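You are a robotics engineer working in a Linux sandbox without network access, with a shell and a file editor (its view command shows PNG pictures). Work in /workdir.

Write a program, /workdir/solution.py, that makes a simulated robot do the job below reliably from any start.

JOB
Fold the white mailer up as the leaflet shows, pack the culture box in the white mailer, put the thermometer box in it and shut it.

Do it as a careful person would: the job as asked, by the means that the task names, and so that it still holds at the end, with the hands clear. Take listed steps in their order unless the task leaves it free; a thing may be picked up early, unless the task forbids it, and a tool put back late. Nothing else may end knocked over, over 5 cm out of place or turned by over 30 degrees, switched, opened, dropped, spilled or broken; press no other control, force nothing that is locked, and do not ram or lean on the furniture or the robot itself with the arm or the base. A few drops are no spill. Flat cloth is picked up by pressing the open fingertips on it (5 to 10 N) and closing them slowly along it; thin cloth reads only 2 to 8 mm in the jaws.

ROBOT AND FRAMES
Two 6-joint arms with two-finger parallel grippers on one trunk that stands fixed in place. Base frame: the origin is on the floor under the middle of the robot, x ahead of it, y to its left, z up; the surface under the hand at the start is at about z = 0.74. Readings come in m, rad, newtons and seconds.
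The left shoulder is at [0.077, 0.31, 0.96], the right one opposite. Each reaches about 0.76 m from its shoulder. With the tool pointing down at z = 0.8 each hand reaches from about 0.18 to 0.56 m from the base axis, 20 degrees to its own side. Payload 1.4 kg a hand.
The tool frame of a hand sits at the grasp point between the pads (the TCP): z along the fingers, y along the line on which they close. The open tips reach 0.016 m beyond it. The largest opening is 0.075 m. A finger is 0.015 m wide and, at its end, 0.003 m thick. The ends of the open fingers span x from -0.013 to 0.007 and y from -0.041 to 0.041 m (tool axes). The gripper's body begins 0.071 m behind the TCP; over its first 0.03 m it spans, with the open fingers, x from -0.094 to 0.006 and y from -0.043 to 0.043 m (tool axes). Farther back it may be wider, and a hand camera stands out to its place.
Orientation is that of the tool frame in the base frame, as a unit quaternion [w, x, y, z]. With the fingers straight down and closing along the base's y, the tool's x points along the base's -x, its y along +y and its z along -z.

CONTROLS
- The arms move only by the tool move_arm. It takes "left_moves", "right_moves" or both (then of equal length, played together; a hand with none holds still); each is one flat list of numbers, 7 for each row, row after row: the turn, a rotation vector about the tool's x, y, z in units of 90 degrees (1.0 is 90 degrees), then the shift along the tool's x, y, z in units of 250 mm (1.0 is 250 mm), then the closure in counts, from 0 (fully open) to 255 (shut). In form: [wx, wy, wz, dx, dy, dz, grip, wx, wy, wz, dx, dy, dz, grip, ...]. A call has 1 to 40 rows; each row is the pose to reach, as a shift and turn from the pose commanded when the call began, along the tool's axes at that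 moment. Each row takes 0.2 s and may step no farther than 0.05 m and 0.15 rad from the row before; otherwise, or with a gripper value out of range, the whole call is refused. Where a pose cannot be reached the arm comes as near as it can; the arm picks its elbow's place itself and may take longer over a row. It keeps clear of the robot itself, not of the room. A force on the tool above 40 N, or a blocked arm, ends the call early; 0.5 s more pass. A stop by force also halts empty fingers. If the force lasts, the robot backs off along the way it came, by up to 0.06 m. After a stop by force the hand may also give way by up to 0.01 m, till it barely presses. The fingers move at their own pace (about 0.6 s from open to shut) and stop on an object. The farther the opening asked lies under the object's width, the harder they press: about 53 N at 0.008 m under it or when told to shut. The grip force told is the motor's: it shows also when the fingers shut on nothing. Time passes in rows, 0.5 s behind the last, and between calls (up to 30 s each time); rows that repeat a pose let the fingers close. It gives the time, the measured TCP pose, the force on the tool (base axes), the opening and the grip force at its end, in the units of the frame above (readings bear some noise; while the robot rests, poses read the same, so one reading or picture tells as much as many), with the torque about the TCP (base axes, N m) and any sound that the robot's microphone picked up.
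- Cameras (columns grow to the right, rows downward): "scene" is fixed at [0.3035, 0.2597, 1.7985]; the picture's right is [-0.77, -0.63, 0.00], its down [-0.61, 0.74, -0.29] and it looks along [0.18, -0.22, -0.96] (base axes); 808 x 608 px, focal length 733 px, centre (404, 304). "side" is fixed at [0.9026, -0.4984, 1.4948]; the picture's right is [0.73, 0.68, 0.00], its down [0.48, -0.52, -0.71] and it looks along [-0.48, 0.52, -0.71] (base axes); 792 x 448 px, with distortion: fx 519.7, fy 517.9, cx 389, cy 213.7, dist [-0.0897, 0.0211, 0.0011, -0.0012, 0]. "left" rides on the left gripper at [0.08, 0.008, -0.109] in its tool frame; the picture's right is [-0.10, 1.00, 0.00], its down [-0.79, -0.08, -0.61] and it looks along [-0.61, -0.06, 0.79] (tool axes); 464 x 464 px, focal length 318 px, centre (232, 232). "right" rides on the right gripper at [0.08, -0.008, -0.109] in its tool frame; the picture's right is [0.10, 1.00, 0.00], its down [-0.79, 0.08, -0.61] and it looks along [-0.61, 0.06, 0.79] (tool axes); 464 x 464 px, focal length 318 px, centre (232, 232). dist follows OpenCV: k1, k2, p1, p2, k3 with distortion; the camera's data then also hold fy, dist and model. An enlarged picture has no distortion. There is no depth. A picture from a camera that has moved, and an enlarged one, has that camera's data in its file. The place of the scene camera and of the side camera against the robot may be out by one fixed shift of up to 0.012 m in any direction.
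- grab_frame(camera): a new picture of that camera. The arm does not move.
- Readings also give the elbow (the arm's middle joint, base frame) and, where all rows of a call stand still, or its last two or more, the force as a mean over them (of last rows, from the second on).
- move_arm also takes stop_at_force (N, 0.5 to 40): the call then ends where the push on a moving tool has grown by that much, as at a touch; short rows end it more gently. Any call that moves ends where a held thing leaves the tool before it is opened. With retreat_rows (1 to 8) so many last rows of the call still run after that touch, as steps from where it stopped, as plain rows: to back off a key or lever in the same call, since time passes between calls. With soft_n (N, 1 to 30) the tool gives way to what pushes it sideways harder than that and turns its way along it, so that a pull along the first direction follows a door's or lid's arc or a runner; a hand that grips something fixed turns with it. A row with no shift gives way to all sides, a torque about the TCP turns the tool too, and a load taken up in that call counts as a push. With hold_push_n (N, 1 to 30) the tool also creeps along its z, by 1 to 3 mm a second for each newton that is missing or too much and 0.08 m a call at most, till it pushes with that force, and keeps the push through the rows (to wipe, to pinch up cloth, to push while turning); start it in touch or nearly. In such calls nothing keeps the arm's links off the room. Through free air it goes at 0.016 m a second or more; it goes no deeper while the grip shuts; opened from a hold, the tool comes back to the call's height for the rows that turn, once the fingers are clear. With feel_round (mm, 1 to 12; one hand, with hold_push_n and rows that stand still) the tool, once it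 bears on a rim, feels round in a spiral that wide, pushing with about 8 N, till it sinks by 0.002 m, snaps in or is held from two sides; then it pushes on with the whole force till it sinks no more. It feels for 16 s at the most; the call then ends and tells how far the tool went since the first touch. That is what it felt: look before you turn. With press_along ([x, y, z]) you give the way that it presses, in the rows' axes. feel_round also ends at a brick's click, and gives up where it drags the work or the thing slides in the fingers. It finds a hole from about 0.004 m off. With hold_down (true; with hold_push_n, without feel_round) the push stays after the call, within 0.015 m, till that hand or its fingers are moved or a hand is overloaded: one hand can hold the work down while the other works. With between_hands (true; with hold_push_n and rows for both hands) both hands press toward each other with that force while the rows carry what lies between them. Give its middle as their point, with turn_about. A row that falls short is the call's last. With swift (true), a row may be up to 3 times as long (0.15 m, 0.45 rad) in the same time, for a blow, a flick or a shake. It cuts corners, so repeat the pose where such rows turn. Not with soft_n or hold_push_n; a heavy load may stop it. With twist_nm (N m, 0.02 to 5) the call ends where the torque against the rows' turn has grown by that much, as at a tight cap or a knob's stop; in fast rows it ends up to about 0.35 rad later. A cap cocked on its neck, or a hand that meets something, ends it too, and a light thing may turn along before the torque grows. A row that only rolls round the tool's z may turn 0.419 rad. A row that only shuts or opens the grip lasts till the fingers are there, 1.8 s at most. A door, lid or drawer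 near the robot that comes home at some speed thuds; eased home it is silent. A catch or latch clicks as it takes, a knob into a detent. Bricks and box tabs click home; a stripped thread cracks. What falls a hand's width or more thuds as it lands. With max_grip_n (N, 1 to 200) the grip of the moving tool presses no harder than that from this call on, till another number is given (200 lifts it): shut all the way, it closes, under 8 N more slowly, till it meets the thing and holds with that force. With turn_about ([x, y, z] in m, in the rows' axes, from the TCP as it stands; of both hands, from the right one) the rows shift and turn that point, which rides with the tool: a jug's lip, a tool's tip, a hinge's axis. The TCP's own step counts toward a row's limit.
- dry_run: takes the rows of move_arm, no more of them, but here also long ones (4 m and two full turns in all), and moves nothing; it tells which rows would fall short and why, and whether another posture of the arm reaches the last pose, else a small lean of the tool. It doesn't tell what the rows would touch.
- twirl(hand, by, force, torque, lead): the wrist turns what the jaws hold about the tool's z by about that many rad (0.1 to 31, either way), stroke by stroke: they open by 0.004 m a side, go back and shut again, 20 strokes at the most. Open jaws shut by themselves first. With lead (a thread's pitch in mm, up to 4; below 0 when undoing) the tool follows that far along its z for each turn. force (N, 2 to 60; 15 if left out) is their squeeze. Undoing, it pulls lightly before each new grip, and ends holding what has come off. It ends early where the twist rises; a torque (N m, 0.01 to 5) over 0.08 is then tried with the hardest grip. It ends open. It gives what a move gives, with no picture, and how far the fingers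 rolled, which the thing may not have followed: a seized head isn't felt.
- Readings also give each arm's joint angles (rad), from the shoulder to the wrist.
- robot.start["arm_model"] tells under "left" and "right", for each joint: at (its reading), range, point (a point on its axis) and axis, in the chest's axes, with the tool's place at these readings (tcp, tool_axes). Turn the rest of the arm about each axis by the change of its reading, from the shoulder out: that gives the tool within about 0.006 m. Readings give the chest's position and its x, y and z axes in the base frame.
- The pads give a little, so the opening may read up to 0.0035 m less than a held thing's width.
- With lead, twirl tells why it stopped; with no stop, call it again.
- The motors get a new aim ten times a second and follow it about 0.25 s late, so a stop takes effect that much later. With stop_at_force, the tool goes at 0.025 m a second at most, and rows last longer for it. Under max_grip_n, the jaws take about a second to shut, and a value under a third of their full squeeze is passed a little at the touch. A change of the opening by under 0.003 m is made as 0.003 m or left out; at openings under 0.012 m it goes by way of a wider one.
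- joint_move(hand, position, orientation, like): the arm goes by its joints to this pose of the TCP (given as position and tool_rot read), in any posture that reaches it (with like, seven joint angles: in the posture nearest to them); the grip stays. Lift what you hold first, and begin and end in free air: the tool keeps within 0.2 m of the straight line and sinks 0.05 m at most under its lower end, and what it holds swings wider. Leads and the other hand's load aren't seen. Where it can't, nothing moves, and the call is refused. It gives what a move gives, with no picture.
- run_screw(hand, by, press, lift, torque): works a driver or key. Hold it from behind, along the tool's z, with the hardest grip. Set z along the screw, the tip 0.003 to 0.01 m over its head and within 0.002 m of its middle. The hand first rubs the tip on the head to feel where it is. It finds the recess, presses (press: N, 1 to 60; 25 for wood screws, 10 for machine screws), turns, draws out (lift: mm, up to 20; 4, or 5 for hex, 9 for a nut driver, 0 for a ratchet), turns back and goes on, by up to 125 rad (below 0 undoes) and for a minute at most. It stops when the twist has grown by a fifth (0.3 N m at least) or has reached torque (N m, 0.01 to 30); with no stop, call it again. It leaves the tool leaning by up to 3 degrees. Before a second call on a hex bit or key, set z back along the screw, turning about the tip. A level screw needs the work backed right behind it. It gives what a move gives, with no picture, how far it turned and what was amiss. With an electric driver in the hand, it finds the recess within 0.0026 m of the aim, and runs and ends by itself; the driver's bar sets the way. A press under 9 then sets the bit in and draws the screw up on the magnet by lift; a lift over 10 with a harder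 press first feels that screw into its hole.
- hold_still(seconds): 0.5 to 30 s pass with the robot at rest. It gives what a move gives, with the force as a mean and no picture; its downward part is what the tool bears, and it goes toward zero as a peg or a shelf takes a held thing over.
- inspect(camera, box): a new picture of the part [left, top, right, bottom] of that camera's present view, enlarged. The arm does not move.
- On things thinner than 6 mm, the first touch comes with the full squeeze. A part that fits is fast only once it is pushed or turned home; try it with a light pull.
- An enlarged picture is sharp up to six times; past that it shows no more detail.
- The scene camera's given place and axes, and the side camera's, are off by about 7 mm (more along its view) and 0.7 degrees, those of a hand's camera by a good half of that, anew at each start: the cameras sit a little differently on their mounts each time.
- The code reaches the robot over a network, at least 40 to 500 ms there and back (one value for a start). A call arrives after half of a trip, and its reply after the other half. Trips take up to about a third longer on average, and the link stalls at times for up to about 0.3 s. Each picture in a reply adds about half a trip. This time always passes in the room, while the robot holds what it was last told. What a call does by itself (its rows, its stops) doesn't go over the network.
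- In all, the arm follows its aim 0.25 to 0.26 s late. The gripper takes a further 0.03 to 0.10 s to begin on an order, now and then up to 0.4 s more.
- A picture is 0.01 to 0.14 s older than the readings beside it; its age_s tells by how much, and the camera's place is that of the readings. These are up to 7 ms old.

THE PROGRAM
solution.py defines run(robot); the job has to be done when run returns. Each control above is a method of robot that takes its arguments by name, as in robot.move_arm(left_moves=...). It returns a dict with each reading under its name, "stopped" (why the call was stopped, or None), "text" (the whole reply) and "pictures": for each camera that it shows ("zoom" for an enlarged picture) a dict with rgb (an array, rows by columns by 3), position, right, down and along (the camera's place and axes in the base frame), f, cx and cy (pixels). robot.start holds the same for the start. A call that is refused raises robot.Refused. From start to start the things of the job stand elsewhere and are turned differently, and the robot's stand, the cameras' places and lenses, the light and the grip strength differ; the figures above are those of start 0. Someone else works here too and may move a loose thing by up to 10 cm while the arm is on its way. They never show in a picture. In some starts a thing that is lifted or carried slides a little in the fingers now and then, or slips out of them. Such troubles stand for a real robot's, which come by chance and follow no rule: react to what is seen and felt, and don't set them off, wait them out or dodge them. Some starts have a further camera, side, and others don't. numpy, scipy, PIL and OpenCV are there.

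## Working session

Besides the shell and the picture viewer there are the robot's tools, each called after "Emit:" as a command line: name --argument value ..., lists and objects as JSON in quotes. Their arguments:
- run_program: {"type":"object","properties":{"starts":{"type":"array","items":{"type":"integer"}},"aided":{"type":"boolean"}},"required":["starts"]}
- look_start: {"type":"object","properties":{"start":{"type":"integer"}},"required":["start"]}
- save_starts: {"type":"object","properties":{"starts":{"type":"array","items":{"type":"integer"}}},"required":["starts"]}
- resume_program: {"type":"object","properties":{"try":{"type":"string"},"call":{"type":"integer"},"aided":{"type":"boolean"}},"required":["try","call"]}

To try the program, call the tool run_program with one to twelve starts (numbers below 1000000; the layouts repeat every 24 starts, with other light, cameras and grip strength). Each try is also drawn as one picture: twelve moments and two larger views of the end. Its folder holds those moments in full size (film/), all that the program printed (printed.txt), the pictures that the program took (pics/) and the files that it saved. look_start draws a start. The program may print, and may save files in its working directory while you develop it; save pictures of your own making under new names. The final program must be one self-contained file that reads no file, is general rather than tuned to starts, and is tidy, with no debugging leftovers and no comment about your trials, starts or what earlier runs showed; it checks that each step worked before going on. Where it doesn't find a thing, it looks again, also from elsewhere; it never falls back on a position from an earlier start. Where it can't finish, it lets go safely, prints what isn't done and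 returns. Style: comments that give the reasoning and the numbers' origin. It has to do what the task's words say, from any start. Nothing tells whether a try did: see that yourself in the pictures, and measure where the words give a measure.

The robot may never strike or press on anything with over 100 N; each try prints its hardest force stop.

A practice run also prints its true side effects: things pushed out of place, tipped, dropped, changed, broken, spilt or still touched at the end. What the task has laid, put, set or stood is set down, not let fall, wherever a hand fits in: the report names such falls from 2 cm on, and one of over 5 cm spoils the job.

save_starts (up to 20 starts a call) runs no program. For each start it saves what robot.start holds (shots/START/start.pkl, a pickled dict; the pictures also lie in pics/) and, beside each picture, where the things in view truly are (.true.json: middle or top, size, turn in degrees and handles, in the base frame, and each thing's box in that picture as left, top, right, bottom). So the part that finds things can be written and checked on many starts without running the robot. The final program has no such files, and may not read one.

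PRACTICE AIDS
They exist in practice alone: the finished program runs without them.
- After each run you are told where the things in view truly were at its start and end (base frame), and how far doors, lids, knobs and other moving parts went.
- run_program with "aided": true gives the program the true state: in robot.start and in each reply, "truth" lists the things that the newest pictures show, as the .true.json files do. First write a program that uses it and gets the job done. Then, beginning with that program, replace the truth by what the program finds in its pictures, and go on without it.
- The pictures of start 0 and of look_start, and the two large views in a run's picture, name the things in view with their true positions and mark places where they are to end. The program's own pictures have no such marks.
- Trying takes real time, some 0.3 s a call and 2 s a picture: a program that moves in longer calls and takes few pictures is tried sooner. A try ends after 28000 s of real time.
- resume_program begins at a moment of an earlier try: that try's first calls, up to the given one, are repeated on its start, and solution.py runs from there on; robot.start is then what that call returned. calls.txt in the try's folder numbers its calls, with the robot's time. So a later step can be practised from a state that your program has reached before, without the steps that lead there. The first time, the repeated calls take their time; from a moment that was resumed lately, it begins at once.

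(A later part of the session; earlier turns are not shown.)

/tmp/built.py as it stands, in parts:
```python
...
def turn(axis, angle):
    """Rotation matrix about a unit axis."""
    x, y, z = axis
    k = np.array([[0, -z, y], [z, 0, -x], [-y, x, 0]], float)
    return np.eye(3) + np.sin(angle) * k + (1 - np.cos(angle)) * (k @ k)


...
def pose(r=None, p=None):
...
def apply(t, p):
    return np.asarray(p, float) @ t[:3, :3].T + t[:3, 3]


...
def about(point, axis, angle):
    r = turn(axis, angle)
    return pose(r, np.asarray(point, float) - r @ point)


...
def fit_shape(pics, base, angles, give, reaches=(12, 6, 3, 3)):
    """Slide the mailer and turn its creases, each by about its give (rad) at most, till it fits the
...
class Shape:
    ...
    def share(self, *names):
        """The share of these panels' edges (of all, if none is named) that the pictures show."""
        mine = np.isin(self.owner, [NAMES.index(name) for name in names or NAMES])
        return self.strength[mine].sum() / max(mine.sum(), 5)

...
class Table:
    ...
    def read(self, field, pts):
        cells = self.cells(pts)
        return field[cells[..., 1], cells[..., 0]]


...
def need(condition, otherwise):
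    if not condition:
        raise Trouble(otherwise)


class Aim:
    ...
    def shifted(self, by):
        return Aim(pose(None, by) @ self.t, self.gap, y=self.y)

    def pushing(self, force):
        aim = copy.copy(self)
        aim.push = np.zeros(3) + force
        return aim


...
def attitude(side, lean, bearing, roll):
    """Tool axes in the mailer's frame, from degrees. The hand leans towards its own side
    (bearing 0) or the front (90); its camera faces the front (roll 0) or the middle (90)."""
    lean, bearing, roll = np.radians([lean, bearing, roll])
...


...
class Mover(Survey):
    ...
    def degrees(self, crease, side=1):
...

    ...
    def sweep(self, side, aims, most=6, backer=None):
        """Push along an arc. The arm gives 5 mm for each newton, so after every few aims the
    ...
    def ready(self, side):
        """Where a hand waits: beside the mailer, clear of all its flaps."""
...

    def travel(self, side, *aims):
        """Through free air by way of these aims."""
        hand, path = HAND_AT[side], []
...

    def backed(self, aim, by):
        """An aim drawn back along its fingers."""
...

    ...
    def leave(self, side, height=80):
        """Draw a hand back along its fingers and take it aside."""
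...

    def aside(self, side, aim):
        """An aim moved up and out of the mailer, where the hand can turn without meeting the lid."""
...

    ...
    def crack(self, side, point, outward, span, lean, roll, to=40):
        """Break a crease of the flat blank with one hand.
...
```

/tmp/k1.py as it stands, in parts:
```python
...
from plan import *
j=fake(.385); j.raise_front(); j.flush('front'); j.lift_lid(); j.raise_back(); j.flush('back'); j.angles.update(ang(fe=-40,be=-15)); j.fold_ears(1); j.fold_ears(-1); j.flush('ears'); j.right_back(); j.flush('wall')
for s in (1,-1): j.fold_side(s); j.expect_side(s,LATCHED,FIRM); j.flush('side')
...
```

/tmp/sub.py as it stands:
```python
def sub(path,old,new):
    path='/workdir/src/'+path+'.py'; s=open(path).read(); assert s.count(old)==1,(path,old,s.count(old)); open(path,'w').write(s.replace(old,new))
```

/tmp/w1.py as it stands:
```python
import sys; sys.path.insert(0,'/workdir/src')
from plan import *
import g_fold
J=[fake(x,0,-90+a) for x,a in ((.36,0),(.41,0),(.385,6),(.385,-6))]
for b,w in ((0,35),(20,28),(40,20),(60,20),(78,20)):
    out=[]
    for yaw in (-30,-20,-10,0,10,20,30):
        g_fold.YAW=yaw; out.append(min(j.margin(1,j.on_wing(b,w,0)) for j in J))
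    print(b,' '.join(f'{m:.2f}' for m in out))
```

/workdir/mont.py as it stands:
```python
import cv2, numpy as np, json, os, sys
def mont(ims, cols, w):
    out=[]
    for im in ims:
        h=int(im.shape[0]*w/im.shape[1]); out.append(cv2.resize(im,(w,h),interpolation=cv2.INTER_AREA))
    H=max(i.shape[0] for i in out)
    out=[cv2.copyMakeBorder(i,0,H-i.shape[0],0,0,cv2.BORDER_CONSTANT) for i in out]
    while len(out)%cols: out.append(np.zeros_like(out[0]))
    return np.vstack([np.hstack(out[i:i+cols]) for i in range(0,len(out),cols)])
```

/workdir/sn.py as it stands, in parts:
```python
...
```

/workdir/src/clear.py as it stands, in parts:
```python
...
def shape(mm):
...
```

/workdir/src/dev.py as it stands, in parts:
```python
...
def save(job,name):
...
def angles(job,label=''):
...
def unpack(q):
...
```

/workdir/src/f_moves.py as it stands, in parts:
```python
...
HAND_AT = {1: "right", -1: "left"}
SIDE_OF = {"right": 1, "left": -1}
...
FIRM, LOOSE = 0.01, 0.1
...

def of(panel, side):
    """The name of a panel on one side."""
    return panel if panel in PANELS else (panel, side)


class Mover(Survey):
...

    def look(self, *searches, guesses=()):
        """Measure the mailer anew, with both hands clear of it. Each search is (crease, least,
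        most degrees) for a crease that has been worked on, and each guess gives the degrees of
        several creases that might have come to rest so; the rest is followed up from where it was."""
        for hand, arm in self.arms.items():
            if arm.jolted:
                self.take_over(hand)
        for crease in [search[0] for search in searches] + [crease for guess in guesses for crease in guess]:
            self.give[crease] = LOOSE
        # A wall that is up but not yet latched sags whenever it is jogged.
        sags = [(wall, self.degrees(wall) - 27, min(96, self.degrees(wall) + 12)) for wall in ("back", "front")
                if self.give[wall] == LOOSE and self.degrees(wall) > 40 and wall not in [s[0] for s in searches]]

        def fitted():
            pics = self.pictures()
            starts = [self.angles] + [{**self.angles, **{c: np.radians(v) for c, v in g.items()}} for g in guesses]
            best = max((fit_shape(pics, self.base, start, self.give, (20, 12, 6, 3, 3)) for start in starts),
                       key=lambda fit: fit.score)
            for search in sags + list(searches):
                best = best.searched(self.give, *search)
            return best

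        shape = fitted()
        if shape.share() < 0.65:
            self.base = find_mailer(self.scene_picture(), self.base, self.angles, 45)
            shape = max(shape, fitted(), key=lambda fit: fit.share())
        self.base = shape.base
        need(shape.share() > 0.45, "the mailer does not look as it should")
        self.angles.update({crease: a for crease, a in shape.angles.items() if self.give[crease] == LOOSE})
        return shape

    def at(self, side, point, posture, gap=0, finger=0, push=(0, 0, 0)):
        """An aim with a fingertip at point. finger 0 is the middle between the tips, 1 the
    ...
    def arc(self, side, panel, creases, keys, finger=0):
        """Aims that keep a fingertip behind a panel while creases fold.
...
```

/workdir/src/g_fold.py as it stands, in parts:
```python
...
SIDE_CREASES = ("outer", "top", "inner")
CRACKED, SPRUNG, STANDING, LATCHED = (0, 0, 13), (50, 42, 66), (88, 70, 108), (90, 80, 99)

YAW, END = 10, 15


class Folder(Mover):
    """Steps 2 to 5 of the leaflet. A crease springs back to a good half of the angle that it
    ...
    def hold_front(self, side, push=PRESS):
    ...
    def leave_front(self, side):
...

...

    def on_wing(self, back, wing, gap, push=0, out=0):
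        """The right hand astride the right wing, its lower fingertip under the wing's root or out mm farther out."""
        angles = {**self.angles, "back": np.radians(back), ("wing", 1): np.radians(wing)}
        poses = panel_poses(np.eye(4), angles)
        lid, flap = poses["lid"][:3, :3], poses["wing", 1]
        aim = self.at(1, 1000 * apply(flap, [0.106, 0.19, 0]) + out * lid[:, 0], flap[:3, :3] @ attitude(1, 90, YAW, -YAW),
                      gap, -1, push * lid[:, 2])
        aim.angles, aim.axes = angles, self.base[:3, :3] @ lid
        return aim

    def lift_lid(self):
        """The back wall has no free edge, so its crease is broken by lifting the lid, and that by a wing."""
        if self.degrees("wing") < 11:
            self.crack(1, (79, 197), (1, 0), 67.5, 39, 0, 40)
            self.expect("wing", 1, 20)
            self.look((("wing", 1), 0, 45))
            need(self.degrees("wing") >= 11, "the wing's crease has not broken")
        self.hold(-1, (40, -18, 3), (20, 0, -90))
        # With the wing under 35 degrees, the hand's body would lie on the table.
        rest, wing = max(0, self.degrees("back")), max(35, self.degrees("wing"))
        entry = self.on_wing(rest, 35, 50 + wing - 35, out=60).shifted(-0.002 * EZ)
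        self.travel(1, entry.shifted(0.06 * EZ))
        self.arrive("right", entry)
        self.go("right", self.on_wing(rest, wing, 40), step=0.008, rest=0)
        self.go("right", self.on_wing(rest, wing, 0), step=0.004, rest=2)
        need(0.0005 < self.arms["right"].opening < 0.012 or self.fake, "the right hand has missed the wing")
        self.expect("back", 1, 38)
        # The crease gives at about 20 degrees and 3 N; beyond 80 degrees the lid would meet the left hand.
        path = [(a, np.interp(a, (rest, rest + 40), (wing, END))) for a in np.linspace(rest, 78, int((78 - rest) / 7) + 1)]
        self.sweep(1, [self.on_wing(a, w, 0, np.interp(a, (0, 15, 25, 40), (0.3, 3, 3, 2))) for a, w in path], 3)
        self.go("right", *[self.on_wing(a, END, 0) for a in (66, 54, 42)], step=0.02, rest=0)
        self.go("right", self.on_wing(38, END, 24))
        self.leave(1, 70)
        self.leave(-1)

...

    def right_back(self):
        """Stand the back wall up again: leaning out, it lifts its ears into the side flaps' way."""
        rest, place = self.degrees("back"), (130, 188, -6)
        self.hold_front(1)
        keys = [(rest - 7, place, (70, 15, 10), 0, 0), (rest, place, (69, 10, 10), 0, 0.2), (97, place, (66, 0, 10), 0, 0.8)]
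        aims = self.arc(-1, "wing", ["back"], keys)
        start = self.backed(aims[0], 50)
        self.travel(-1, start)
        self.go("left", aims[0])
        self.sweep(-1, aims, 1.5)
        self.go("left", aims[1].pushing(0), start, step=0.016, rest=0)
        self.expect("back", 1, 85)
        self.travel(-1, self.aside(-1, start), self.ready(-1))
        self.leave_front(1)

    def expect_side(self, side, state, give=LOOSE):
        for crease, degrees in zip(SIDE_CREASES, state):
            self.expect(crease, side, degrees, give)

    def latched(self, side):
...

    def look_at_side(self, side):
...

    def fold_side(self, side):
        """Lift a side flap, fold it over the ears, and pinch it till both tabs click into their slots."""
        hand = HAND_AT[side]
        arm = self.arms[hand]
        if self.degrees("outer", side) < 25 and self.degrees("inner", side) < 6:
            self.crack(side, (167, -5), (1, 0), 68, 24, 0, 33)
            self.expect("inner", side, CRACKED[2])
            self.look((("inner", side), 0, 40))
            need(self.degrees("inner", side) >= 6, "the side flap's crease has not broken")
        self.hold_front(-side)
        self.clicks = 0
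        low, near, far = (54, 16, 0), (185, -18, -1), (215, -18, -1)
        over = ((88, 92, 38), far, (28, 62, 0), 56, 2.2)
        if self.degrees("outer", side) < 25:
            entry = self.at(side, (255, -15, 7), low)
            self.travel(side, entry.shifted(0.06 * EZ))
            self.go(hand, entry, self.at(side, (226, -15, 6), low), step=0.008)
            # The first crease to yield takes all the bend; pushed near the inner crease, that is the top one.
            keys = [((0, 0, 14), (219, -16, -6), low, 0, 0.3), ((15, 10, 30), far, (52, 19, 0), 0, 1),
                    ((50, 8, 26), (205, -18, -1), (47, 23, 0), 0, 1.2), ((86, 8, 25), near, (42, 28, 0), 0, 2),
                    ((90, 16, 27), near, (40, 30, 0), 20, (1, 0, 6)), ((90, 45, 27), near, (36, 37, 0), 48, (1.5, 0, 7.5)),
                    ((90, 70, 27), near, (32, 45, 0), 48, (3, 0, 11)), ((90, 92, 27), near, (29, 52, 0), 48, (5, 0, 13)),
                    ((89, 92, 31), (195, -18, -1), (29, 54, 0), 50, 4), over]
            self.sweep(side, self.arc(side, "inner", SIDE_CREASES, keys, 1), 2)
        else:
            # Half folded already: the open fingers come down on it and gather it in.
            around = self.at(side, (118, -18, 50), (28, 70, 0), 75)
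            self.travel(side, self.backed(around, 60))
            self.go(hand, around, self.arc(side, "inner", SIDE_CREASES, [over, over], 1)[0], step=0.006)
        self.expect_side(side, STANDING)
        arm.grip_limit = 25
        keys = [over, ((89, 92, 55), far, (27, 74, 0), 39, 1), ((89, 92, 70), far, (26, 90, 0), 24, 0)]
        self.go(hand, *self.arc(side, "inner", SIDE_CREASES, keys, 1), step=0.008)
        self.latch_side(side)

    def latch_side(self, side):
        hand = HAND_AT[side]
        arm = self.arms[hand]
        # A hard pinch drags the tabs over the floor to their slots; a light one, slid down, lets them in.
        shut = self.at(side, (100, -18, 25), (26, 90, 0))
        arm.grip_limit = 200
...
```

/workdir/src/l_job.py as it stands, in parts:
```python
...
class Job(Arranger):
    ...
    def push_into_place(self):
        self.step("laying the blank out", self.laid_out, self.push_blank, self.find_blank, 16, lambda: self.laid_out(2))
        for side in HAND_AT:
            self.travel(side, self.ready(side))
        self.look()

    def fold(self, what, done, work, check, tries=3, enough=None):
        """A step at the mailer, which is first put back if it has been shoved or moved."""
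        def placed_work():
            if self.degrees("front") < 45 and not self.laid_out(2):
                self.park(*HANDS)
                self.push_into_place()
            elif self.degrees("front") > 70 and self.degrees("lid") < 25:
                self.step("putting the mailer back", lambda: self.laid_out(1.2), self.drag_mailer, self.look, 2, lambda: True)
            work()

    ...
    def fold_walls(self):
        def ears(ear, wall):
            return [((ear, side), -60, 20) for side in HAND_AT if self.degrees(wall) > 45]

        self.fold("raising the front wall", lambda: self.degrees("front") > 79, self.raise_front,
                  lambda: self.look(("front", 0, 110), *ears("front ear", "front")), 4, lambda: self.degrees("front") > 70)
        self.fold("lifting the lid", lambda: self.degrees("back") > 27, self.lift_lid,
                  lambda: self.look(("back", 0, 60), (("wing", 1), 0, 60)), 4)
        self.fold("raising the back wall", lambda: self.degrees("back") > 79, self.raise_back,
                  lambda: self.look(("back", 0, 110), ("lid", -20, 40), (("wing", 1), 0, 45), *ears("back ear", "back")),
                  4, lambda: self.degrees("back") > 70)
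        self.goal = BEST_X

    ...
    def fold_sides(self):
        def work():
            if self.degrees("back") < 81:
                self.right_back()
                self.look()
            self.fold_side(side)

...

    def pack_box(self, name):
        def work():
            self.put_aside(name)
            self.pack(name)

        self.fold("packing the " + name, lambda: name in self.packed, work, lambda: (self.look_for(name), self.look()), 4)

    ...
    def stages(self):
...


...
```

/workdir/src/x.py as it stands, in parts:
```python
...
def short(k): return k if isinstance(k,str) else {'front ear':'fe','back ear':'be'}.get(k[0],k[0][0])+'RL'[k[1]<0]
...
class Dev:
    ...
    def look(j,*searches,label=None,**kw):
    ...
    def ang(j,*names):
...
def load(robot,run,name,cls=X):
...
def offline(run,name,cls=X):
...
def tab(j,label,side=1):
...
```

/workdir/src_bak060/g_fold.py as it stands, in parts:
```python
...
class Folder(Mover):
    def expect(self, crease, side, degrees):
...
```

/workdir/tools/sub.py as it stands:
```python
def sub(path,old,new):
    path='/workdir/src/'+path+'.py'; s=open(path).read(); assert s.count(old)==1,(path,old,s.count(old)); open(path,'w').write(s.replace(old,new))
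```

```bash
cd /workdir && python - <<'E'
import sys; sys.path.insert(0,'/workdir/tools')
from sub import sub
sub('g_fold','YAW, END = 10, 15\n\n\n','')
sub('g_fold','''        aim = self.at(1, 1000 * apply(flap, [0.106, 0.19, 0]) + out * lid[:, 0], flap[:3, :3] @ attitude(1, 90, YAW, -YAW),
''','''        # To stay within the wrist's range, the hand swivels on the wing as the lid rises.
        swivel = 21 - back / 2
        aim = self.at(1, 1000 * apply(flap, [0.102, 0.19, 0]) + out * lid[:, 0], flap[:3, :3] @ attitude(1, 90, swivel, -swivel),
''')
s=open('src/g_fold.py').read()
a=s.index('        self.go("right", self.on_wing(rest, wing, 40)'); b=s.index('        self.leave(1, 70)')
s=s[:a]+'''        # Between fingers 8 mm apart the wing can swivel, but it cannot fold up and slip away.
        self.go("right", self.on_wing(rest, wing, 36), self.on_wing(rest + 2, wing, 8), step=0.006)
        self.expect("back", 1, 38)
        # The crease gives at about 20 degrees and 3 N; beyond 80 degrees the lid would meet the left hand.
        self.sweep(1, [self.on_wing(a, np.interp(a - rest, (0, 35), (wing, 20)), 8, np.interp(a, (0, 15, 25, 40), (0.3, 3, 3, 2)))
                       for a in np.linspace(rest + 2, 78, int((78 - rest) / 7) + 1)], 3)
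        self.go("right", self.on_wing(66, 20, 8), self.on_wing(52, 20, 8), self.on_wing(36, 20, 24), step=0.02, rest=0)
'''+s[b:]
open('src/g_fold.py','w').write(s)
sub('f_moves','''            best = max((fit_shape(pics, self.base, start, self.give, (20, 12, 6, 3, 3)) for start in starts),
                       key=lambda fit: fit.score)
''','''            starts = [(self.base, start) for start in starts] + [
                (self.base @ tipping(a), {**self.angles, "back": a}) for a in np.radians(tips)]
            best = max((fit_shape(pics, *start, self.give, (20, 12, 6, 3, 3)) for start in starts), key=lambda fit: fit.score)
''')
sub('f_moves','def look(self, *searches, guesses=()):','def look(self, *searches, guesses=(), tips=()):')
sub('f_moves','''several creases that might have come to rest so; the rest is followed up from where it was."""''','''several creases that might have come to rest so; the rest is followed up from where it was.
        tips are degrees by which a lid that lies on the table might have tipped the floor up."""''')
sub('f_moves','''        self.base = shape.base
''','''        self.base = levelled(shape.base)
''')
sub('f_moves','''def of(panel, side):''','''def tipping(angle):
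    """The floor's front raised about the back wall's crease."""
    return about(FRONT_Y * EY, -EX, angle)


def levelled(base):
    """Where the floor comes to lie when it is pressed down."""
    base = base @ tipping(-np.arcsin(base[2, 1]))
    return pose(turn(EZ, np.arctan2(base[1, 0], base[0, 0])), [*base[:2, 3], TABLE])


def of(panel, side):''')
sub('l_job','lambda: self.look(("back", 0, 60), (("wing", 1), 0, 60)), 4)','lambda: self.look(("back", 0, 60), (("wing", 1), 0, 60), tips=(0, 7, 14, 21)), 4)')
sub('l_job','''elif self.degrees("front") > 70 and self.degrees("lid") < 25:''','''elif self.degrees("front") > 70 and self.degrees("lid") < 25 and not 5 < self.degrees("back") < 27:''')
E
python /tmp/k1.py 2>&1 | cut -c1-330 | head -5; cat > /tmp/l1.py <<'E'
import sys; sys.path.insert(0,'/workdir/src')
from x import *
import glob,time
run,ck=sys.argv[1],sys.argv[2]
for n in sys.argv[3].split(','):
    label,P,b0,A0,G0,searches,kw,TA=pickle.load(open(glob.glob(f'/workdir/runs/{run}*/look_{int(n):03d}.pkl')[0],'rb'))
    pics=[dev.unpack(p) for p in P]
    class Z(Job):
        def pictures(j): return pics
        def scene_picture(j,*a): return pics[0]
    j=offline(*ck.split(':'),Z); j.base,j.angles,j.give=b0,A0,G0; kw.update(eval(sys.argv[4]) if len(sys.argv)>4 else {})
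    t=time.time(); sh=j.look(*searches,**kw); d=inv(b0)@j.base
    print(n,f'{time.time()-t:.1f}s {sh.share():.2f} moved {d[0,3]*1000:.0f},{d[1,3]*1000:.0f},{np.degrees(d[1,0]):.1f} tip {np.degrees(sh.base[2,1]):.0f}',' '.join(short(k)+f'={np.degrees(v):.0f}({np.degrees(TA.get(k,np.nan)):.0f})' for k,v in j.angles.items() if j.give[k]>.05))
E
cp /tmp/l1.py tools; python /tmp/l1.py 084 078:front 3 "dict(tips=(0,7,14,21))";python /tmp/l1.py 082 078:front 3 "dict(tips=(0,7,14,21))";python /tmp/l1.py 083 078:front 3 "dict(tips=(0,7,14,21))"
```

```text
-- raise_front43 
-- front 
-- lift_lid80 
-- back r:table=-13(cam lift_lid92 back2 wR34); r:wing+=-7(f+1 lift_lid92 back57)
-- ears l:front=-5(f-1 hold_front31 ); r:front=5(f+1 fold_ear129 feR163); r:front ear+=-0(f+1 fold_ear129 beR110); l:front ear-=-0(f-1 fold_ear129 beL110)
3 3.6s 0.99 moved -2,19,2.0 tip -21 front=86(85) back=21(nan) feR=-39(-38) wR=45(nan) feL=-38(-38)
3 2.9s 0.98 moved -2,5,2.4 tip -7 front=85(87) back=8(nan) feR=-38(-38) wR=39(nan) feL=-37(-38)
3 3.4s 0.96 moved -5,9,5.6 tip 0 front=87(87) back=36(nan) feR=-38(-38) wR=19(nan) feL=-38(-38)
```

```bash
cd /workdir && sed -i 's/attitude(1, 90, swivel, -swivel)/attitude(1, 90, swivel, swivel)/; s/swivel = 21 - back \/ 2/swivel = SW(back)/' src/g_fold.py && sed -i 's/g_fold.YAW=yaw/g_fold.SW=lambda b:yaw/' /tmp/w1.py && python /tmp/w1.py
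```

```text
0 -1.94 -1.52 -1.04 -0.51 0.02 0.51 0.77
20 -1.34 -0.91 -0.41 0.14 0.47 0.55 0.36
40 -0.69 -0.29 0.19 0.30 0.33 0.09 -0.24
60 0.29 0.46 0.35 0.29 0.08 -0.38 -0.69
78 0.61 0.47 0.35 0.19 -0.40 -0.83 -1.07
```

```bash
cd /workdir && sed -i 's/swivel = SW(back)/swivel = 20 - back \/ 2/' src/g_fold.py && python /tmp/k1.py 2>&1 | cut -c1-330 | head -4
```

```text
-- raise_front43 
-- front 
-- lift_lid80 
-- back r:wing+=-5(f+2 raise_back108 back34)
```

Emit:
resume_program --try "078_start4" --call 184 --aided true

```text
start 4: the program ran to its end; ended at 981 s after 328 calls; force stops 1, the hardest at 41 N; side effects: none; picture: runs/085_start4/film.png
truly, at the start (base frame, m): white mailer middle [0.393, -0.146, 0.741], turned -117.0 degrees; culture box middle [0.284, 0.206, 0.749], turned 45.0 degrees; white mailer inside top [0.397, -0.148, 0.743], turned -117.0 degrees; thermometer box middle [0.409, -0.464, 0.749], turned 26.0 degrees; white mailer right inner wall middle [0.299, -0.327, 0.741], turned to 0.0 degrees (shut 90.0, open 0.0); white mailer right wall top middle [0.315, -0.297, 0.741], turned to 0.0 degrees (shut 90.0, open 0.0); white mailer right back ear middle [0.416, -0.301, 0.741], turned to 0.0 degrees (shut 90.0, open 0.0); white mailer right outer wall middle [0.331, -0.266, 0.741], turned to 0.0 degrees (shut 90.0, open 0.0); white mailer left front ear middle [0.371, 0.009, 0.741], turned to -0.0 degrees (shut 90.0, open 0.0); white mailer right lid wing middle [0.505, -0.334, 0.741], turned to 0.0 degrees (shut 90.0, open 0.0); white mailer front wall middle [0.311, -0.103, 0.741], turned to 0.0 degrees (shut 90.0, open 0.0); white mailer right front ear middle [0.253, -0.217, 0.741], turned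 to -0.0 degrees (shut 90.0, open 0.0); white mailer left outer wall middle [0.456, -0.026, 0.741], turned to 0.0 degrees (shut 90.0, open 0.0); white mailer back wall middle [0.476, -0.189, 0.741], turned to -0.0 degrees (shut 90.0, open 0.0); white mailer left wall top middle [0.472, 0.005, 0.741], turned to 0.0 degrees (shut 90.0, open 0.0); white mailer left inner wall middle [0.487, 0.035, 0.741], turned to 0.0 degrees (shut 90.0, open 0.0)
truly, at the end (base frame, m): white mailer middle [0.371, 0.014, 0.741], turned -46.0 degrees; culture box middle [0.353, 0.421, 0.749], turned 0.0 degrees; white mailer inside top [0.374, 0.017, 0.743], turned -46.0 degrees; thermometer box middle [0.49, -0.497, 0.749], turned 28.0 degrees; white mailer left inner wall middle [0.229, 0.161, 0.744], turned to 1.2 degrees (shut 90.0, open 0.0); white mailer left wall top middle [0.253, 0.137, 0.742], turned to 1.1 degrees (shut 90.0, open 0.0); white mailer left front ear middle [0.269, 0.067, 0.773], turned to 72.2 degrees (shut 90.0, open 0.0); white mailer left lid wing middle [0.37, 0.174, 0.855], turned to -1.5 degrees (shut 90.0, open 0.0); white mailer left outer wall middle [0.277, 0.112, 0.742], turned to 0.4 degrees (shut 90.0, open 0.0); white mailer left back ear middle [0.336, 0.12, 0.78], turned to 89.7 degrees (shut 90.0, open 0.0); white mailer right inner wall middle [0.468, -0.086, 0.827], turned to 28.9 degrees (shut 90.0, open 0.0); white mailer right wall top middle [0.471, -0.089, 0.794], turned to 20.8 degrees (shut 90.0, open 0.0); white mailer right front ear middle [0.415, -0.082, 0.773], turned to 88.2 degrees (shut 90.0, open 0.0); white mailer front wall middle [0.326, -0.029, 0.773], turned to 87.9 degrees (shut 90.0, open 0.0); white mailer lid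 middle [0.449, 0.09, 0.855], turned to -0.7 degrees (shut 90.0, open 0.0); white mailer right outer wall middle [0.456, -0.074, 0.766], turned to 50.8 degrees (shut 90.0, open 0.0)
truly, parts that move: white mailer right inner wall turns from 90 (shut) to 0 (open) degrees: 0 at the start, 0 to 113.7 on the way, 28.9 at the end; white mailer right wall top turns from 90 (shut) to 0 (open) degrees: 0 at the start, -0.1 to 72.1 on the way, 20.8 at the end; white mailer right back ear turns from 90 (shut) to 0 (open) degrees: 0 at the start, -41.3 to 168.1 on the way, 92.2 at the end; white mailer right outer wall turns from 90 (shut) to 0 (open) degrees: 0 at the start, -0.1 to 90.9 on the way, 50.8 at the end; white mailer left front ear turns from 90 (shut) to 0 (open) degrees: -0 at the start, -37.9 to 165.6 on the way, 72.2 at the end; white mailer right lid wing turns from 90 (shut) to 0 (open) degrees: 0 at the start, 0 to 45.5 on the way, 18.4 at the end; white mailer front wall turns from 90 (shut) to 0 (open) degrees: 0 at the start, 0 to 92.2 on the way, 87.9 at the end; white mailer right front ear turns from 90 (shut) to 0 (open) degrees: -0 at the start, -37.9 to 161.2 on the way, 88.2 at the end
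77 feR=81 beR=92 wR=20
holding r [ 50.3 -63.4  18.4] miss [ 2.3 -1.9 -3.6] F [ 2.5 -2.8 25.9] w 2.3 54.7
look 7 | 0.92 moved 0,0,-0.1 back=74 feL=91 beL=90
checkpoint ears call 375 t 733.6
holding r [ 51.6 -63.6  18.7] miss [ 3.6 -2.1 -3.3] F [ 3.2 -2.7 25.6] w 2.3 55.5
look 8 | 0.90 moved -1,-0,-0.0 back=90
rolled r [169.5  -6.8   4.2] miss [ 2.5 -1.8  1.2] F [-0.2 -1.5 27.3] w 62.3 6.8
look 9 | 0.91 moved 3,0,0.3 back=85 iR=11 feR=89
holding l [-52.  -63.8  19.3] miss [-4.  -2.3 -2.7] F [-2.1 -2.8 24.8] w 2.3 54.7
over 89.0 66.6 96.3 back 81.6 tab [78.1  5.5] tip [ 94.  -16.1  27.2] F [ 2.9 -1.3  2. ] w 22.8 1.6 clicks 0
pinched r [100.2 -16.3  26.6] miss [0.2 1.7 1.6] F [-1.7  2.6 -4.2] w 8.4 53.4
clicks 0
look 10 | 0.87 moved 0,0,-0.2 oR=51 tR=45(38!) iR=69(66!)
holding l [-49.6 -64.5  17.5] miss [-1.6 -3.  -4.5] F [-0.7 -2.4 24.1] w 2.3 55.3
over 70.3 14.0 102.3 back 92.2 tab [60.6 60. ] tip [84.7  1.2 60.6] F [16.  -9.5 22.4] w 61.6 26.8 clicks 0
pinched r [84.7  0.7 59.9] miss [-15.3  18.7  34.9] F [ 1.2 -4.7 14.8] w 61.2 53.0
call 461 STOPPED stopped in row 4 (right hand): the force on the tool passed its limit at 41 N (the readings are from after the stop); the commanded pose is now the measured one
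While folding a side wall: stopped in row 4 (right hand): the force on the tool passed its limit at 41 N (the readings are from after the stop); the commanded pose is now the measured one
look 11 | 0.87 moved -17,10,3.5 tR=46(26!) iR=65
holding l [-51.6 -64.8  17.6] miss [-3.6 -3.3 -4.4] F [-2.  -3.7 24. ] w 2.3 54.9
over 68.1 20.5 55.9 back 85.4 tab [ 74.  104.4] tip [103.4 -21.9  25.4] F [ 3.  -2.3  3.1] w 47.5 21.8 clicks 0
pinched r [109.9 -21.9  37.1] miss [ 9.9 -3.9 12.1] F [ 2.4 -0.5  7.5] w 38.4 51.7
call 488 STOPPED stopped in row 15 (right hand): the arm was blocked; the commanded pose is now the measured one
While folding a side wall: stopped in row 15 (right hand): the arm was blocked; the commanded pose is now the measured one
look 12 | 0.88 moved -0,-22,36.5 back=67 oR=49 tR=35(21!) iR=74(29!) feL=72
STOPPED in folding the side walls : folding a side wall did not come right in 3 tries ['fold_sides:113', 'fold:85', 'step:55', 'need:138']
!! clearance 0 ('rail', 'upper', 15) of 18 call 505
!! reach 0.03 ('right', 4) of 5 call 507
!! reach -0.77 ('right', 12) of 13 call 508
!! reach 0.04 ('right', 0) of 1 call 509
!! reach -0.77 ('right', 12) of 13 call 510
!! reach 0.04 ('right', 0) of 1 call 511
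!! reach -0.77 ('right', 12) of 13 call 512
```

```bash
cd /workdir && head -14 runs/085_start4/printed.txt | cut -c1-200; K=look python sn.py 085 7:9 1
```

```text
holding l [-46.3 -61.3  23.9] miss [1.7 0.2 1.9] F [-1.1 -3.   0.5] w 2.3 54.6
look 1 | 0.95 moved -0,4,0.4 
rolled r [ 87.1 195.1  -2.6] miss [ 8.1 -1.9 -5.6] F [ 1.5 -2.9 24.7] w 50.2 10.9
look 2 | 0.95 moved 1,0,-0.0 wR=18
look 3 | 0.94 moved 0,0,0.1 back=33
look 4 | 0.96 moved 1,0,-0.1 front=81 back=89 lid=2 beR=-20 wR=16 beL=-23
checkpoint walls call 256 t 523.5
holding r [ 47.6 -62.   21.7] miss [-0.4 -0.5 -0.3] F [-1.4  1.3 -1.3] w 2.3 54.8
look 5 | 0.94 moved -1,-3,0.7 front=87 back=86
holding l [-51.3 -66.5  18. ] miss [-3.3 -5.  -4. ] F [-3.1 -2.7 24.6] w 2.3 55.1
look 6 | 0.93 moved 1,-2,-0.0 back=77 feR=81 beR=92 wR=20
holding r [ 50.3 -63.4  18.4] miss [ 2.3 -1.9 -3.6] F [ 2.5 -2.8 25.9] w 2.3 54.7
look 7 | 0.92 moved 0,0,-0.1 back=74 feL=91 beL=90
checkpoint ears call 375 t 733.6
/workdir/runs/085_start4 2
```

View /workdir/v/a.png

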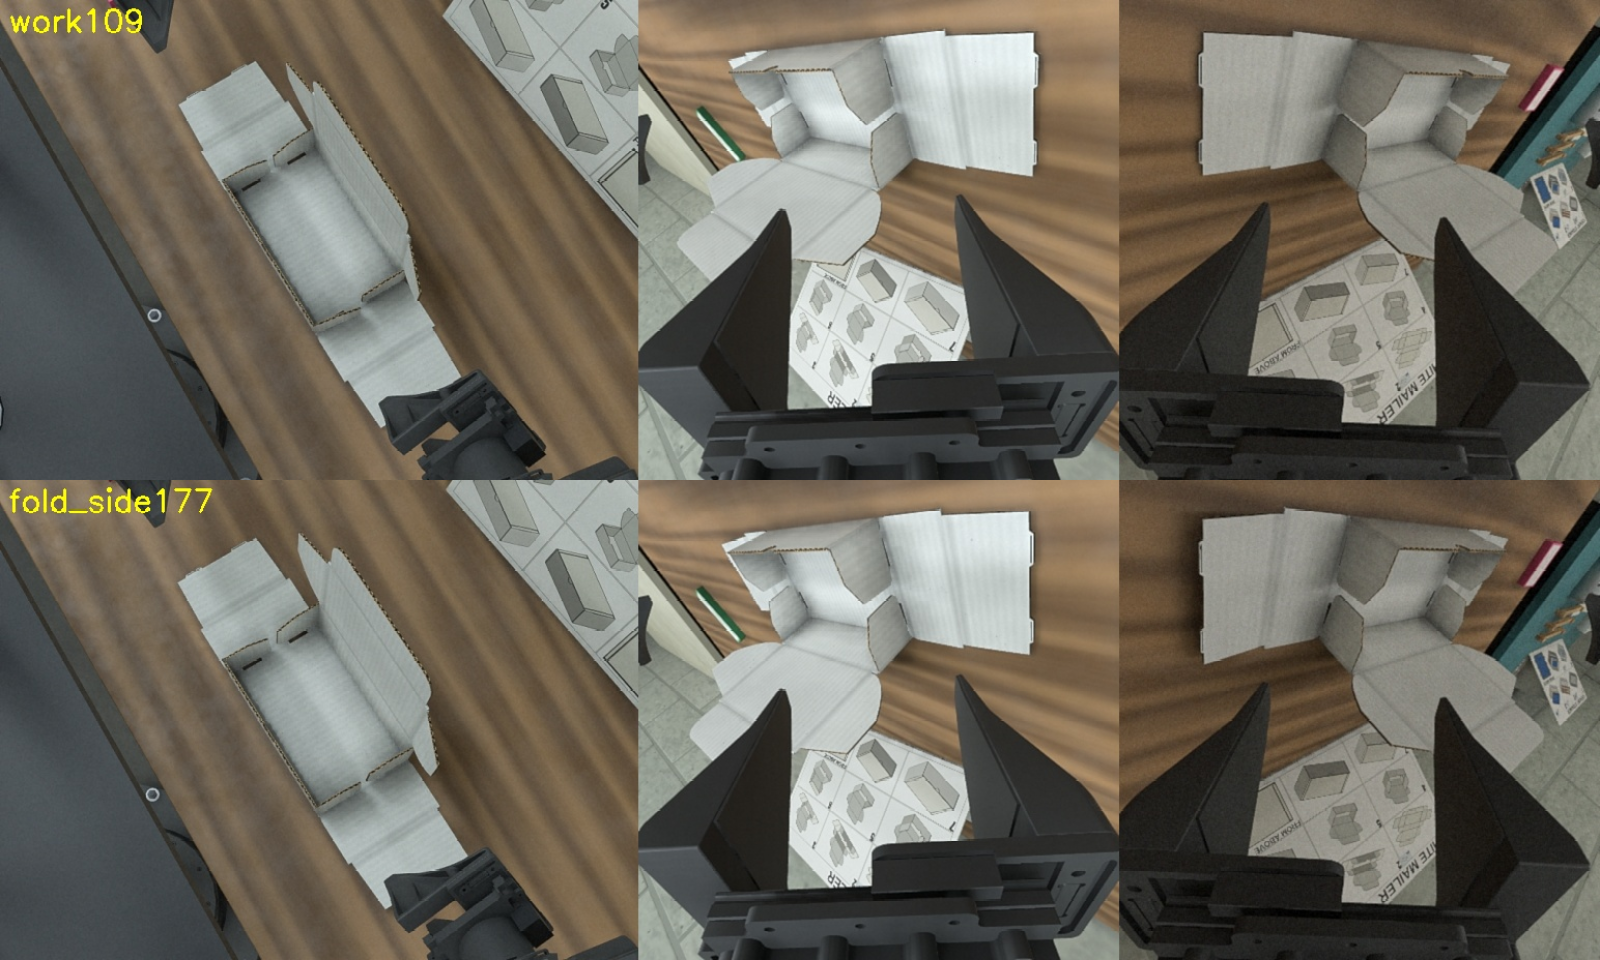

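```bash
cd /workdir && sed -i 's/swivel = 20 - back \/ 2/swivel = SW(back)/' src/g_fold.py && sed -i 's/for b,w in (.*):/for b,w in ((70,20),(88,20),(88,0),(88,-10),(88,-20)):/; s/for yaw in (.*):/for yaw in (-60,-50,-40,-30,-20,-10):/' /tmp/w1.py && python /tmp/w1.py; sed -i 's/swivel = SW(back)/swivel = 20 - back \/ 2/' src/g_fold.py
```

```text
70 -0.12 0.23 0.52 0.60 0.46 0.35
88 0.75 0.95 0.79 0.63 0.48 0.35
88 0.48 0.55 0.61 0.49 0.31 0.14
88 0.33 0.33 0.29 0.21 0.02 -0.41
88 0.16 0.08 -0.04 -0.24 -0.67 -0.95
```

```bash
cd /workdir && python - <<'E'
import sys; sys.path.insert(0,'/workdir/tools')
from sub import sub
sub('g_fold','def on_wing(self, back, wing, gap, push=0, out=0):','def on_wing(self, back, wing, gap, push=0, out=0, swivel=None):')
sub('g_fold','swivel = 20 - back / 2','swivel = swivel or 20 - back / 2')
s=open('src/g_fold.py').read()
a=s.index('    def right_back'); b=s.index('    def expect_side')
s=s[:a]+'''    def right_back(self):
        """Stand the back wall up again, and straighten the wing by which it was lifted. Leaning out, the wall
        lifts its ears under the wall top's crease; bent, the wing stands in the rising side flap's way."""
        rest, wing = self.degrees("back"), self.degrees("wing")
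        upright = 88.5 - self.degrees("lid") / 2
        aims = [self.on_wing(*key, swivel=-38) for key in [
            (rest, wing, 0), (upright, 5, 0, 0.5), (upright, -13, 0), (upright, -3, 0)]]
        start, end = (Aim(aim.t, 0.05) for aim in (aims[0], aims[-1]))
        self.travel(1, self.backed(start, 75))
        self.go("right", start, step=0.016, rest=0)
        self.go("right", *aims[:3], rest=5)
        self.go("right", aims[3], rest=2)
        self.go("right", end)
        self.expect("back", 1, 88)
        self.expect("wing", 1, 0)
        self.leave(1, 70)

'''+s[b:]
a=s.index('    def fold_side')
s=s[:a]+'''    def fold_side(self, side):
        """Lift a side flap and fold it over the ears, till its two walls lie between the fingers."""
        hand = HAND_AT[side]
        flat_still = self.degrees("outer", side) < 25
        if flat_still and self.degrees("inner", side) < 6:
            self.crack(side, (167, -5), (1, 0), 68, 24, 0, 33)
            self.expect("inner", side, CRACKED[2])
            self.look((("inner", side), 0, 40))
            need(self.degrees("inner", side) >= 6, "the side flap's crease has not broken")
        self.hold_front(-side)
        if not self.latched(1):
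            self.right_back()
        self.clicks = 0
        low, near, far = (54, 16, 0), (185, -18, -1), (215, -18, -1)
        over = ((88, 92, 38), far, (28, 62, 0), 56, 2.2)
        if flat_still:
            entry = self.at(side, (255, -15, 7), low)
            self.travel(side, entry.shifted(0.06 * EZ))
            self.go(hand, entry, self.at(side, (226, -15, 6), low), step=0.008)
            # The first crease to yield takes all the bend; pushed near the inner crease, that is the top one.
            keys = [((0, 0, 14), (219, -16, -6), low, 0, 0.3), ((15, 10, 30), far, (52, 19, 0), 0, 1),
                    ((50, 8, 26), (205, -18, -1), (47, 23, 0), 0, 1.2), ((86, 8, 25), near, (42, 28, 0), 0, 2),
                    ((90, 16, 27), near, (40, 30, 0), 20, (1, 0, 6)), ((90, 45, 27), near, (36, 37, 0), 48, (1.5, 0, 7.5)),
                    ((90, 70, 27), near, (32, 45, 0), 48, (2, 0, 9)), ((90, 92, 27), near, (29, 52, 0), 48, (3, 0, 10)),
                    ((89, 92, 31), (195, -18, -1), (29, 54, 0), 50, 4), over]
        else:
            # It has been folded before: the lower finger stands it up, and the upper one comes down on it.
            keys = [((angle, 0, 0), (152, -18, depth), posture, gap, push) for angle, depth, posture, gap, push in [
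                (40, -14, (62, 15, 0), 70, 0), (55, -4, (60, 16, 0), 66, 0.5), (90, -1, (55, 20, 0), 40, 2.5)]]
            aims = self.arc(side, "outer", SIDE_CREASES, keys, -1)
            self.travel(side, self.backed(aims[0], 50))
            self.go(hand, *aims)
            keys = [((90, 50, 55), near, (53, 20, 0), 26, (1.5, 0, 3)), ((90, 75, 50), near, (36, 37, 0), 40, (2, 0, 5)), over]
        self.sweep(side, self.arc(side, "inner", SIDE_CREASES, keys, 1), 2)
        self.expect_side(side, STANDING)
        self.arms[hand].grip_limit = 25
        keys = [over, ((89, 92, 55), far, (27, 74, 0), 39, 1), ((89, 92, 70), far, (26, 90, 0), 24, 0)]
        self.go(hand, *self.arc(side, "inner", SIDE_CREASES, keys, 1), step=0.008)
        need(self.arms[hand].opening < 0.036, "the side flap has not folded in between the fingers")
        self.latch_side(side)
        self.travel(side, self.aside(side, self.arms[hand].goal), self.ready(side))
        self.leave_front(-side)

    def latch_side(self, side):
        """A hard pinch drags the tabs over the floor to their slots; a lighter one, slid down, makes them click in."""
        hand = HAND_AT[side]
        arm = self.arms[hand]
        shut = self.at(side, (100, -18, 25), (26, 90, 0))
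        for depth, squeeze, push in ((0, 10, 13), (0.004, 24, 25), (0.008, 16, 20)):
            if self.clicks < 2:
                aim = shut.shifted(-depth * EZ)
                arm.grip_limit = 200
                self.go(hand, aim.pushing(3 * EZ), rest=4)
                self.rep(hand, "pinched")
                arm.grip_limit = squeeze
                self.go(hand, aim, rest=3)
                self.go(hand, aim.shifted(-0.004 * EZ).pushing(-push * EZ), step=0.008)
                self.rep(hand, "slid")
                self.go(hand, aim.shifted(-0.004 * EZ), rest=0)
        arm.grip_limit = 200
        self.go(hand, Aim(arm.goal.t, 0.03), rest=1)
        self.go(hand, arm.goal.shifted(0.068 * EZ), step=0.02, rest=0)
        if self.clicks == 1:
            aim = self.at(side, (98, -8, 67), (12, 30, -90))
            self.travel(side, self.backed(aim, 25))
            self.go(hand, self.backed(aim, 6), aim)
            for force in (10, 25):
                if self.clicks < 2:
                    self.go(hand, aim.pushing(-force * EZ))
            self.go(hand, aim, self.backed(aim, 30), rest=0)
        if self.clicks >= 2:
            self.expect_side(side, LATCHED, FIRM)
            for ear in ("front ear", "back ear"):
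                self.expect(ear, side, 90, FIRM)
'''
open('src/g_fold.py','w').write(s)
s=open('src/l_job.py').read()
a=s.index('        def work():\n            if self.degrees("back") < 81'); b=s.index('    def pack_box')
s=s[:a]+'''        for side in HAND_AT:
            self.fold("folding a side wall", lambda: self.latched(side), lambda: self.fold_side(side),
                      lambda: self.look_at_side(side), 4)

'''+s[b:]
open('src/l_job.py','w').write(s)
E
sed -i "s/j.right_back(); j.flush('wall')//; s/; j.right_back()//" /tmp/k1.py /tmp/k5.py /tmp/k6.py; cp /tmp/k[156].py tools; python /tmp/k1.py 2>&1 | cut -c1-330 | sed -n 5,10p
cat > solution.py <<'E'
import sys; sys.path.insert(0,'/workdir/src')
from x import *
class Y(X):
    def latch_side(j,side):
        tab(j,'over',side); super().latch_side(side)
    def rep(j,h,label):
        if label in('pinched','slid'): tab(j,label,SIDE_OF[h])
    def right_back(j):
        if not j.__dict__.get('ck'): j.ck=1; dev.save(j,'held')
        super().right_back(); print(j.ang('back wall','lid','right lid wing'))
def run(robot):
    j=load(robot,'085','ears',Y); stages(j,'ears','sides')
E
```

```text
-- ears l:front=-5(f-1 hold_front31 ); r:front=5(f+1 fold_ear129 feR163); r:front ear+=-0(f+1 fold_ear129 beR110); l:front ear-=-0(f-1 fold_ear129 beL110)
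-- fold_side179 r:wing+=4(f+2 crack221 ); r:front ear+=-2(f+3 crack224 ); r:back ear+=1(f+2 crack224 )
-- side r:wing+=-7(f+1 right_back155 back88 wR-3); r:outer+=-6(f-1 latch_side224 ); r:top+=-2(f-1 latch_side224 ); r:front ear+=-4(f-1 latch_side228 )
-- fold_side179 l:front ear-=-2(f-3 crack224 ); l:back ear-=2(f-2 crack224 )
-- side l:outer-=-6(f+1 latch_side224 ); l:top-=-2(f+1 latch_side224 ); l:front ear-=-4(f+1 latch_side228 )
-- tuck l:wing-=-6(f+2 fold_tuck13 ); r:tuck=-2(f-1 fold_tuck24 tuck-22); l:lid=4(f+1 fold_tuck31 )
```

Emit:
resume_program --try "085_start4" --call 375 --aided true

```text
start 4: the program ran to its end; ended at 991 s after 141 calls; force stops 0; side effects: none; picture: runs/086_start4/film.png
truly, at the start (base frame, m): white mailer middle [0.393, -0.146, 0.741], turned -117.0 degrees; culture box middle [0.284, 0.206, 0.749], turned 45.0 degrees; white mailer inside top [0.397, -0.148, 0.743], turned -117.0 degrees; thermometer box middle [0.409, -0.464, 0.749], turned 26.0 degrees; white mailer right inner wall middle [0.299, -0.327, 0.741], turned to 0.0 degrees (shut 90.0, open 0.0); white mailer right wall top middle [0.315, -0.297, 0.741], turned to 0.0 degrees (shut 90.0, open 0.0); white mailer right back ear middle [0.416, -0.301, 0.741], turned to 0.0 degrees (shut 90.0, open 0.0); white mailer right outer wall middle [0.331, -0.266, 0.741], turned to 0.0 degrees (shut 90.0, open 0.0); white mailer left front ear middle [0.371, 0.009, 0.741], turned to -0.0 degrees (shut 90.0, open 0.0); white mailer right lid wing middle [0.505, -0.334, 0.741], turned to 0.0 degrees (shut 90.0, open 0.0); white mailer front wall middle [0.311, -0.103, 0.741], turned to 0.0 degrees (shut 90.0, open 0.0); white mailer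 right front ear middle [0.253, -0.217, 0.741], turned to -0.0 degrees (shut 90.0, open 0.0); white mailer left outer wall middle [0.456, -0.026, 0.741], turned to 0.0 degrees (shut 90.0, open 0.0); white mailer back wall middle [0.476, -0.189, 0.741], turned to -0.0 degrees (shut 90.0, open 0.0); white mailer left wall top middle [0.472, 0.005, 0.741], turned to 0.0 degrees (shut 90.0, open 0.0); white mailer left inner wall middle [0.487, 0.035, 0.741], turned to 0.0 degrees (shut 90.0, open 0.0)
truly, at the end (base frame, m): white mailer middle [0.383, 0.001, 0.741], turned -89.0 degrees; culture box middle [0.353, 0.421, 0.749], turned 0.0 degrees; white mailer inside top [0.387, 0.001, 0.743], turned -89.0 degrees; thermometer box middle [0.49, -0.497, 0.749], turned 28.0 degrees; white mailer right lid wing middle [0.448, -0.113, 0.865], turned to -1.7 degrees (shut 90.0, open 0.0); white mailer left lid wing middle [0.445, 0.117, 0.865], turned to 0.1 degrees (shut 90.0, open 0.0); white mailer right wall top middle [0.384, -0.099, 0.805], turned to 81.9 degrees (shut 90.0, open 0.0); white mailer left wall top middle [0.382, 0.102, 0.805], turned to 79.9 degrees (shut 90.0, open 0.0); white mailer right front ear middle [0.351, -0.099, 0.772], turned to 89.6 degrees (shut 90.0, open 0.0); white mailer left front ear middle [0.349, 0.101, 0.772], turned to 89.6 degrees (shut 90.0, open 0.0); white mailer right outer wall middle [0.384, -0.102, 0.773], turned to 89.6 degrees (shut 90.0, open 0.0); white mailer left outer wall middle [0.382, 0.105, 0.773], turned to 89.6 degrees (shut 90.0, open 0.0); white mailer right inner wall middle [0.384, -0.095, 0.774], turned to 97.4 degrees (shut 90.0, open 0.0); white mailer left inner wall middle [0.382, 0.098, 0.775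], turned to 99.3 degrees (shut 90.0, open 0.0); white mailer right back ear middle [0.419, -0.098, 0.772], turned to 89.5 degrees (shut 90.0, open 0.0); white mailer left back ear middle [0.417, 0.102, 0.772], turned to 89.5 degrees (shut 90.0, open 0.0)
truly, parts that move: white mailer right inner wall turns from 90 (shut) to 0 (open) degrees: 0 at the start, 0 to 102 on the way, 97.4 at the end; white mailer right wall top turns from 90 (shut) to 0 (open) degrees: 0 at the start, -0.1 to 98.2 on the way, 81.9 at the end; white mailer right back ear turns from 90 (shut) to 0 (open) degrees: 0 at the start, -41.3 to 168.1 on the way, 89.5 at the end; white mailer right outer wall turns from 90 (shut) to 0 (open) degrees: 0 at the start, -0.1 to 90.5 on the way, 89.6 at the end; white mailer left front ear turns from 90 (shut) to 0 (open) degrees: -0 at the start, -37.9 to 165.6 on the way, 89.6 at the end; white mailer right lid wing turns from 90 (shut) to 0 (open) degrees: 0 at the start, -11.5 to 45.5 on the way, -1.7 at the end; white mailer front wall turns from 90 (shut) to 0 (open) degrees: 0 at the start, 0 to 91.8 on the way, 90.3 at the end; white mailer right front ear turns from 90 (shut) to 0 (open) degrees: -0 at the start, -37.9 to 161.2 on the way, 89.6 at the end
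look 1 | 0.92 moved 3,0,0.2 iR=12 feR=89
checkpoint held call 391 t 771.6
bw=86.9 l=-0.8 rlw=? @0.381,-0.002,-89
over 89.1 98.2 62.1 back 89.6 tab [74.8  2.8] tip [ 93.3 -14.1  28.6] F [ 2.2 -1.2  2.6] w 23.6 1.5 clicks 0
pinched 90.4 75.9 93.3 back 89.5 tab [84.6  2.2] tip [ 95.3 -14.4  28.6] F [ 1.3  0.4 -1.9] w 16.0 46.0 clicks 0
slid 90.0 75.7 94.0 back 89.5 tab [85.2  2.2] tip [ 96.  -15.4  26.6] F [ 2.6 -2.7 22.3] w 16.0 13.2 clicks 0
pinched 89.7 78.3 102.0 back 88.3 tab [97.1  0.9] tip [ 98.9 -13.6  26.9] F [-0.5 -1.9  7.6] w 8.7 55.1 clicks 0
call 426 TEXT ['heard: click, click']
slid 89.8 81.1 99.3 back 88.3 tab [97.1  0.6] tip [104.4 -19.9  18.3] F [ 3.2 -5.3 35.4] w 9.1 25.8 clicks 2
look 2 | 0.87 moved -0,1,0.2 front=90 back=88 wR=-1
look 3 | 0.87 moved -3,0,-0.1 iL=12
over 89.1 98.3 61.4 back None tab [74.1  3. ] tip [-93.1 -13.9  29.2] F [-1.6 -1.3  1.6] w 23.9 2.0 clicks 0
pinched 89.9 79.5 88.2 back None tab [82.9  2.2] tip [-95.7 -14.8  29. ] F [-0.8  0.4  0.3] w 16.7 45.8 clicks 0
slid 89.5 79.6 88.6 back None tab [83.4  2.3] tip [-96.6 -17.5  25.3] F [-1.5 -2.5 23.3] w 17.1 12.8 clicks 0
pinched 90.4 73.8 96.8 back None tab [86.2  2.1] tip [-95.7 -14.4  27.9] F [-6.7 -6.1 14.6] w 14.8 55.4 clicks 0
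slid 89.8 75.9 104.3 back 88.4 tab [97.   1.2] tip [-103.8  -20.4    1.3] F [ 1.  -1.6 23.5] w 9.1 19.9 clicks 0
pinched 89.8 76.5 103.8 back 88.4 tab [97.1  1.1] tip [-98.4 -14.7   6.3] F [ 0.   1.8 -1.6] w 8.7 54.8 clicks 0
slid 89.8 76.4 103.9 back 88.4 tab [97.1  1.1] tip [-102.2  -18.5    2.4] F [ 1.1  1.  19.7] w 8.7 18.5 clicks 0
look 4 | 0.83 moved -0,0,-0.1 oL=90 tL=63(79!) iL=105(100!)
call 500 TEXT ['heard: click, click']
over 89.6 79.9 99.4 back None tab [95.9  0.7] tip [-94.2 -17.4  25.7] F [-2.  -1.9  0.7] w 24.7 0.0 clicks 2
look 5 | 0.83 moved -0,1,-0.4 
checkpoint sides call 516 t 990.4
```

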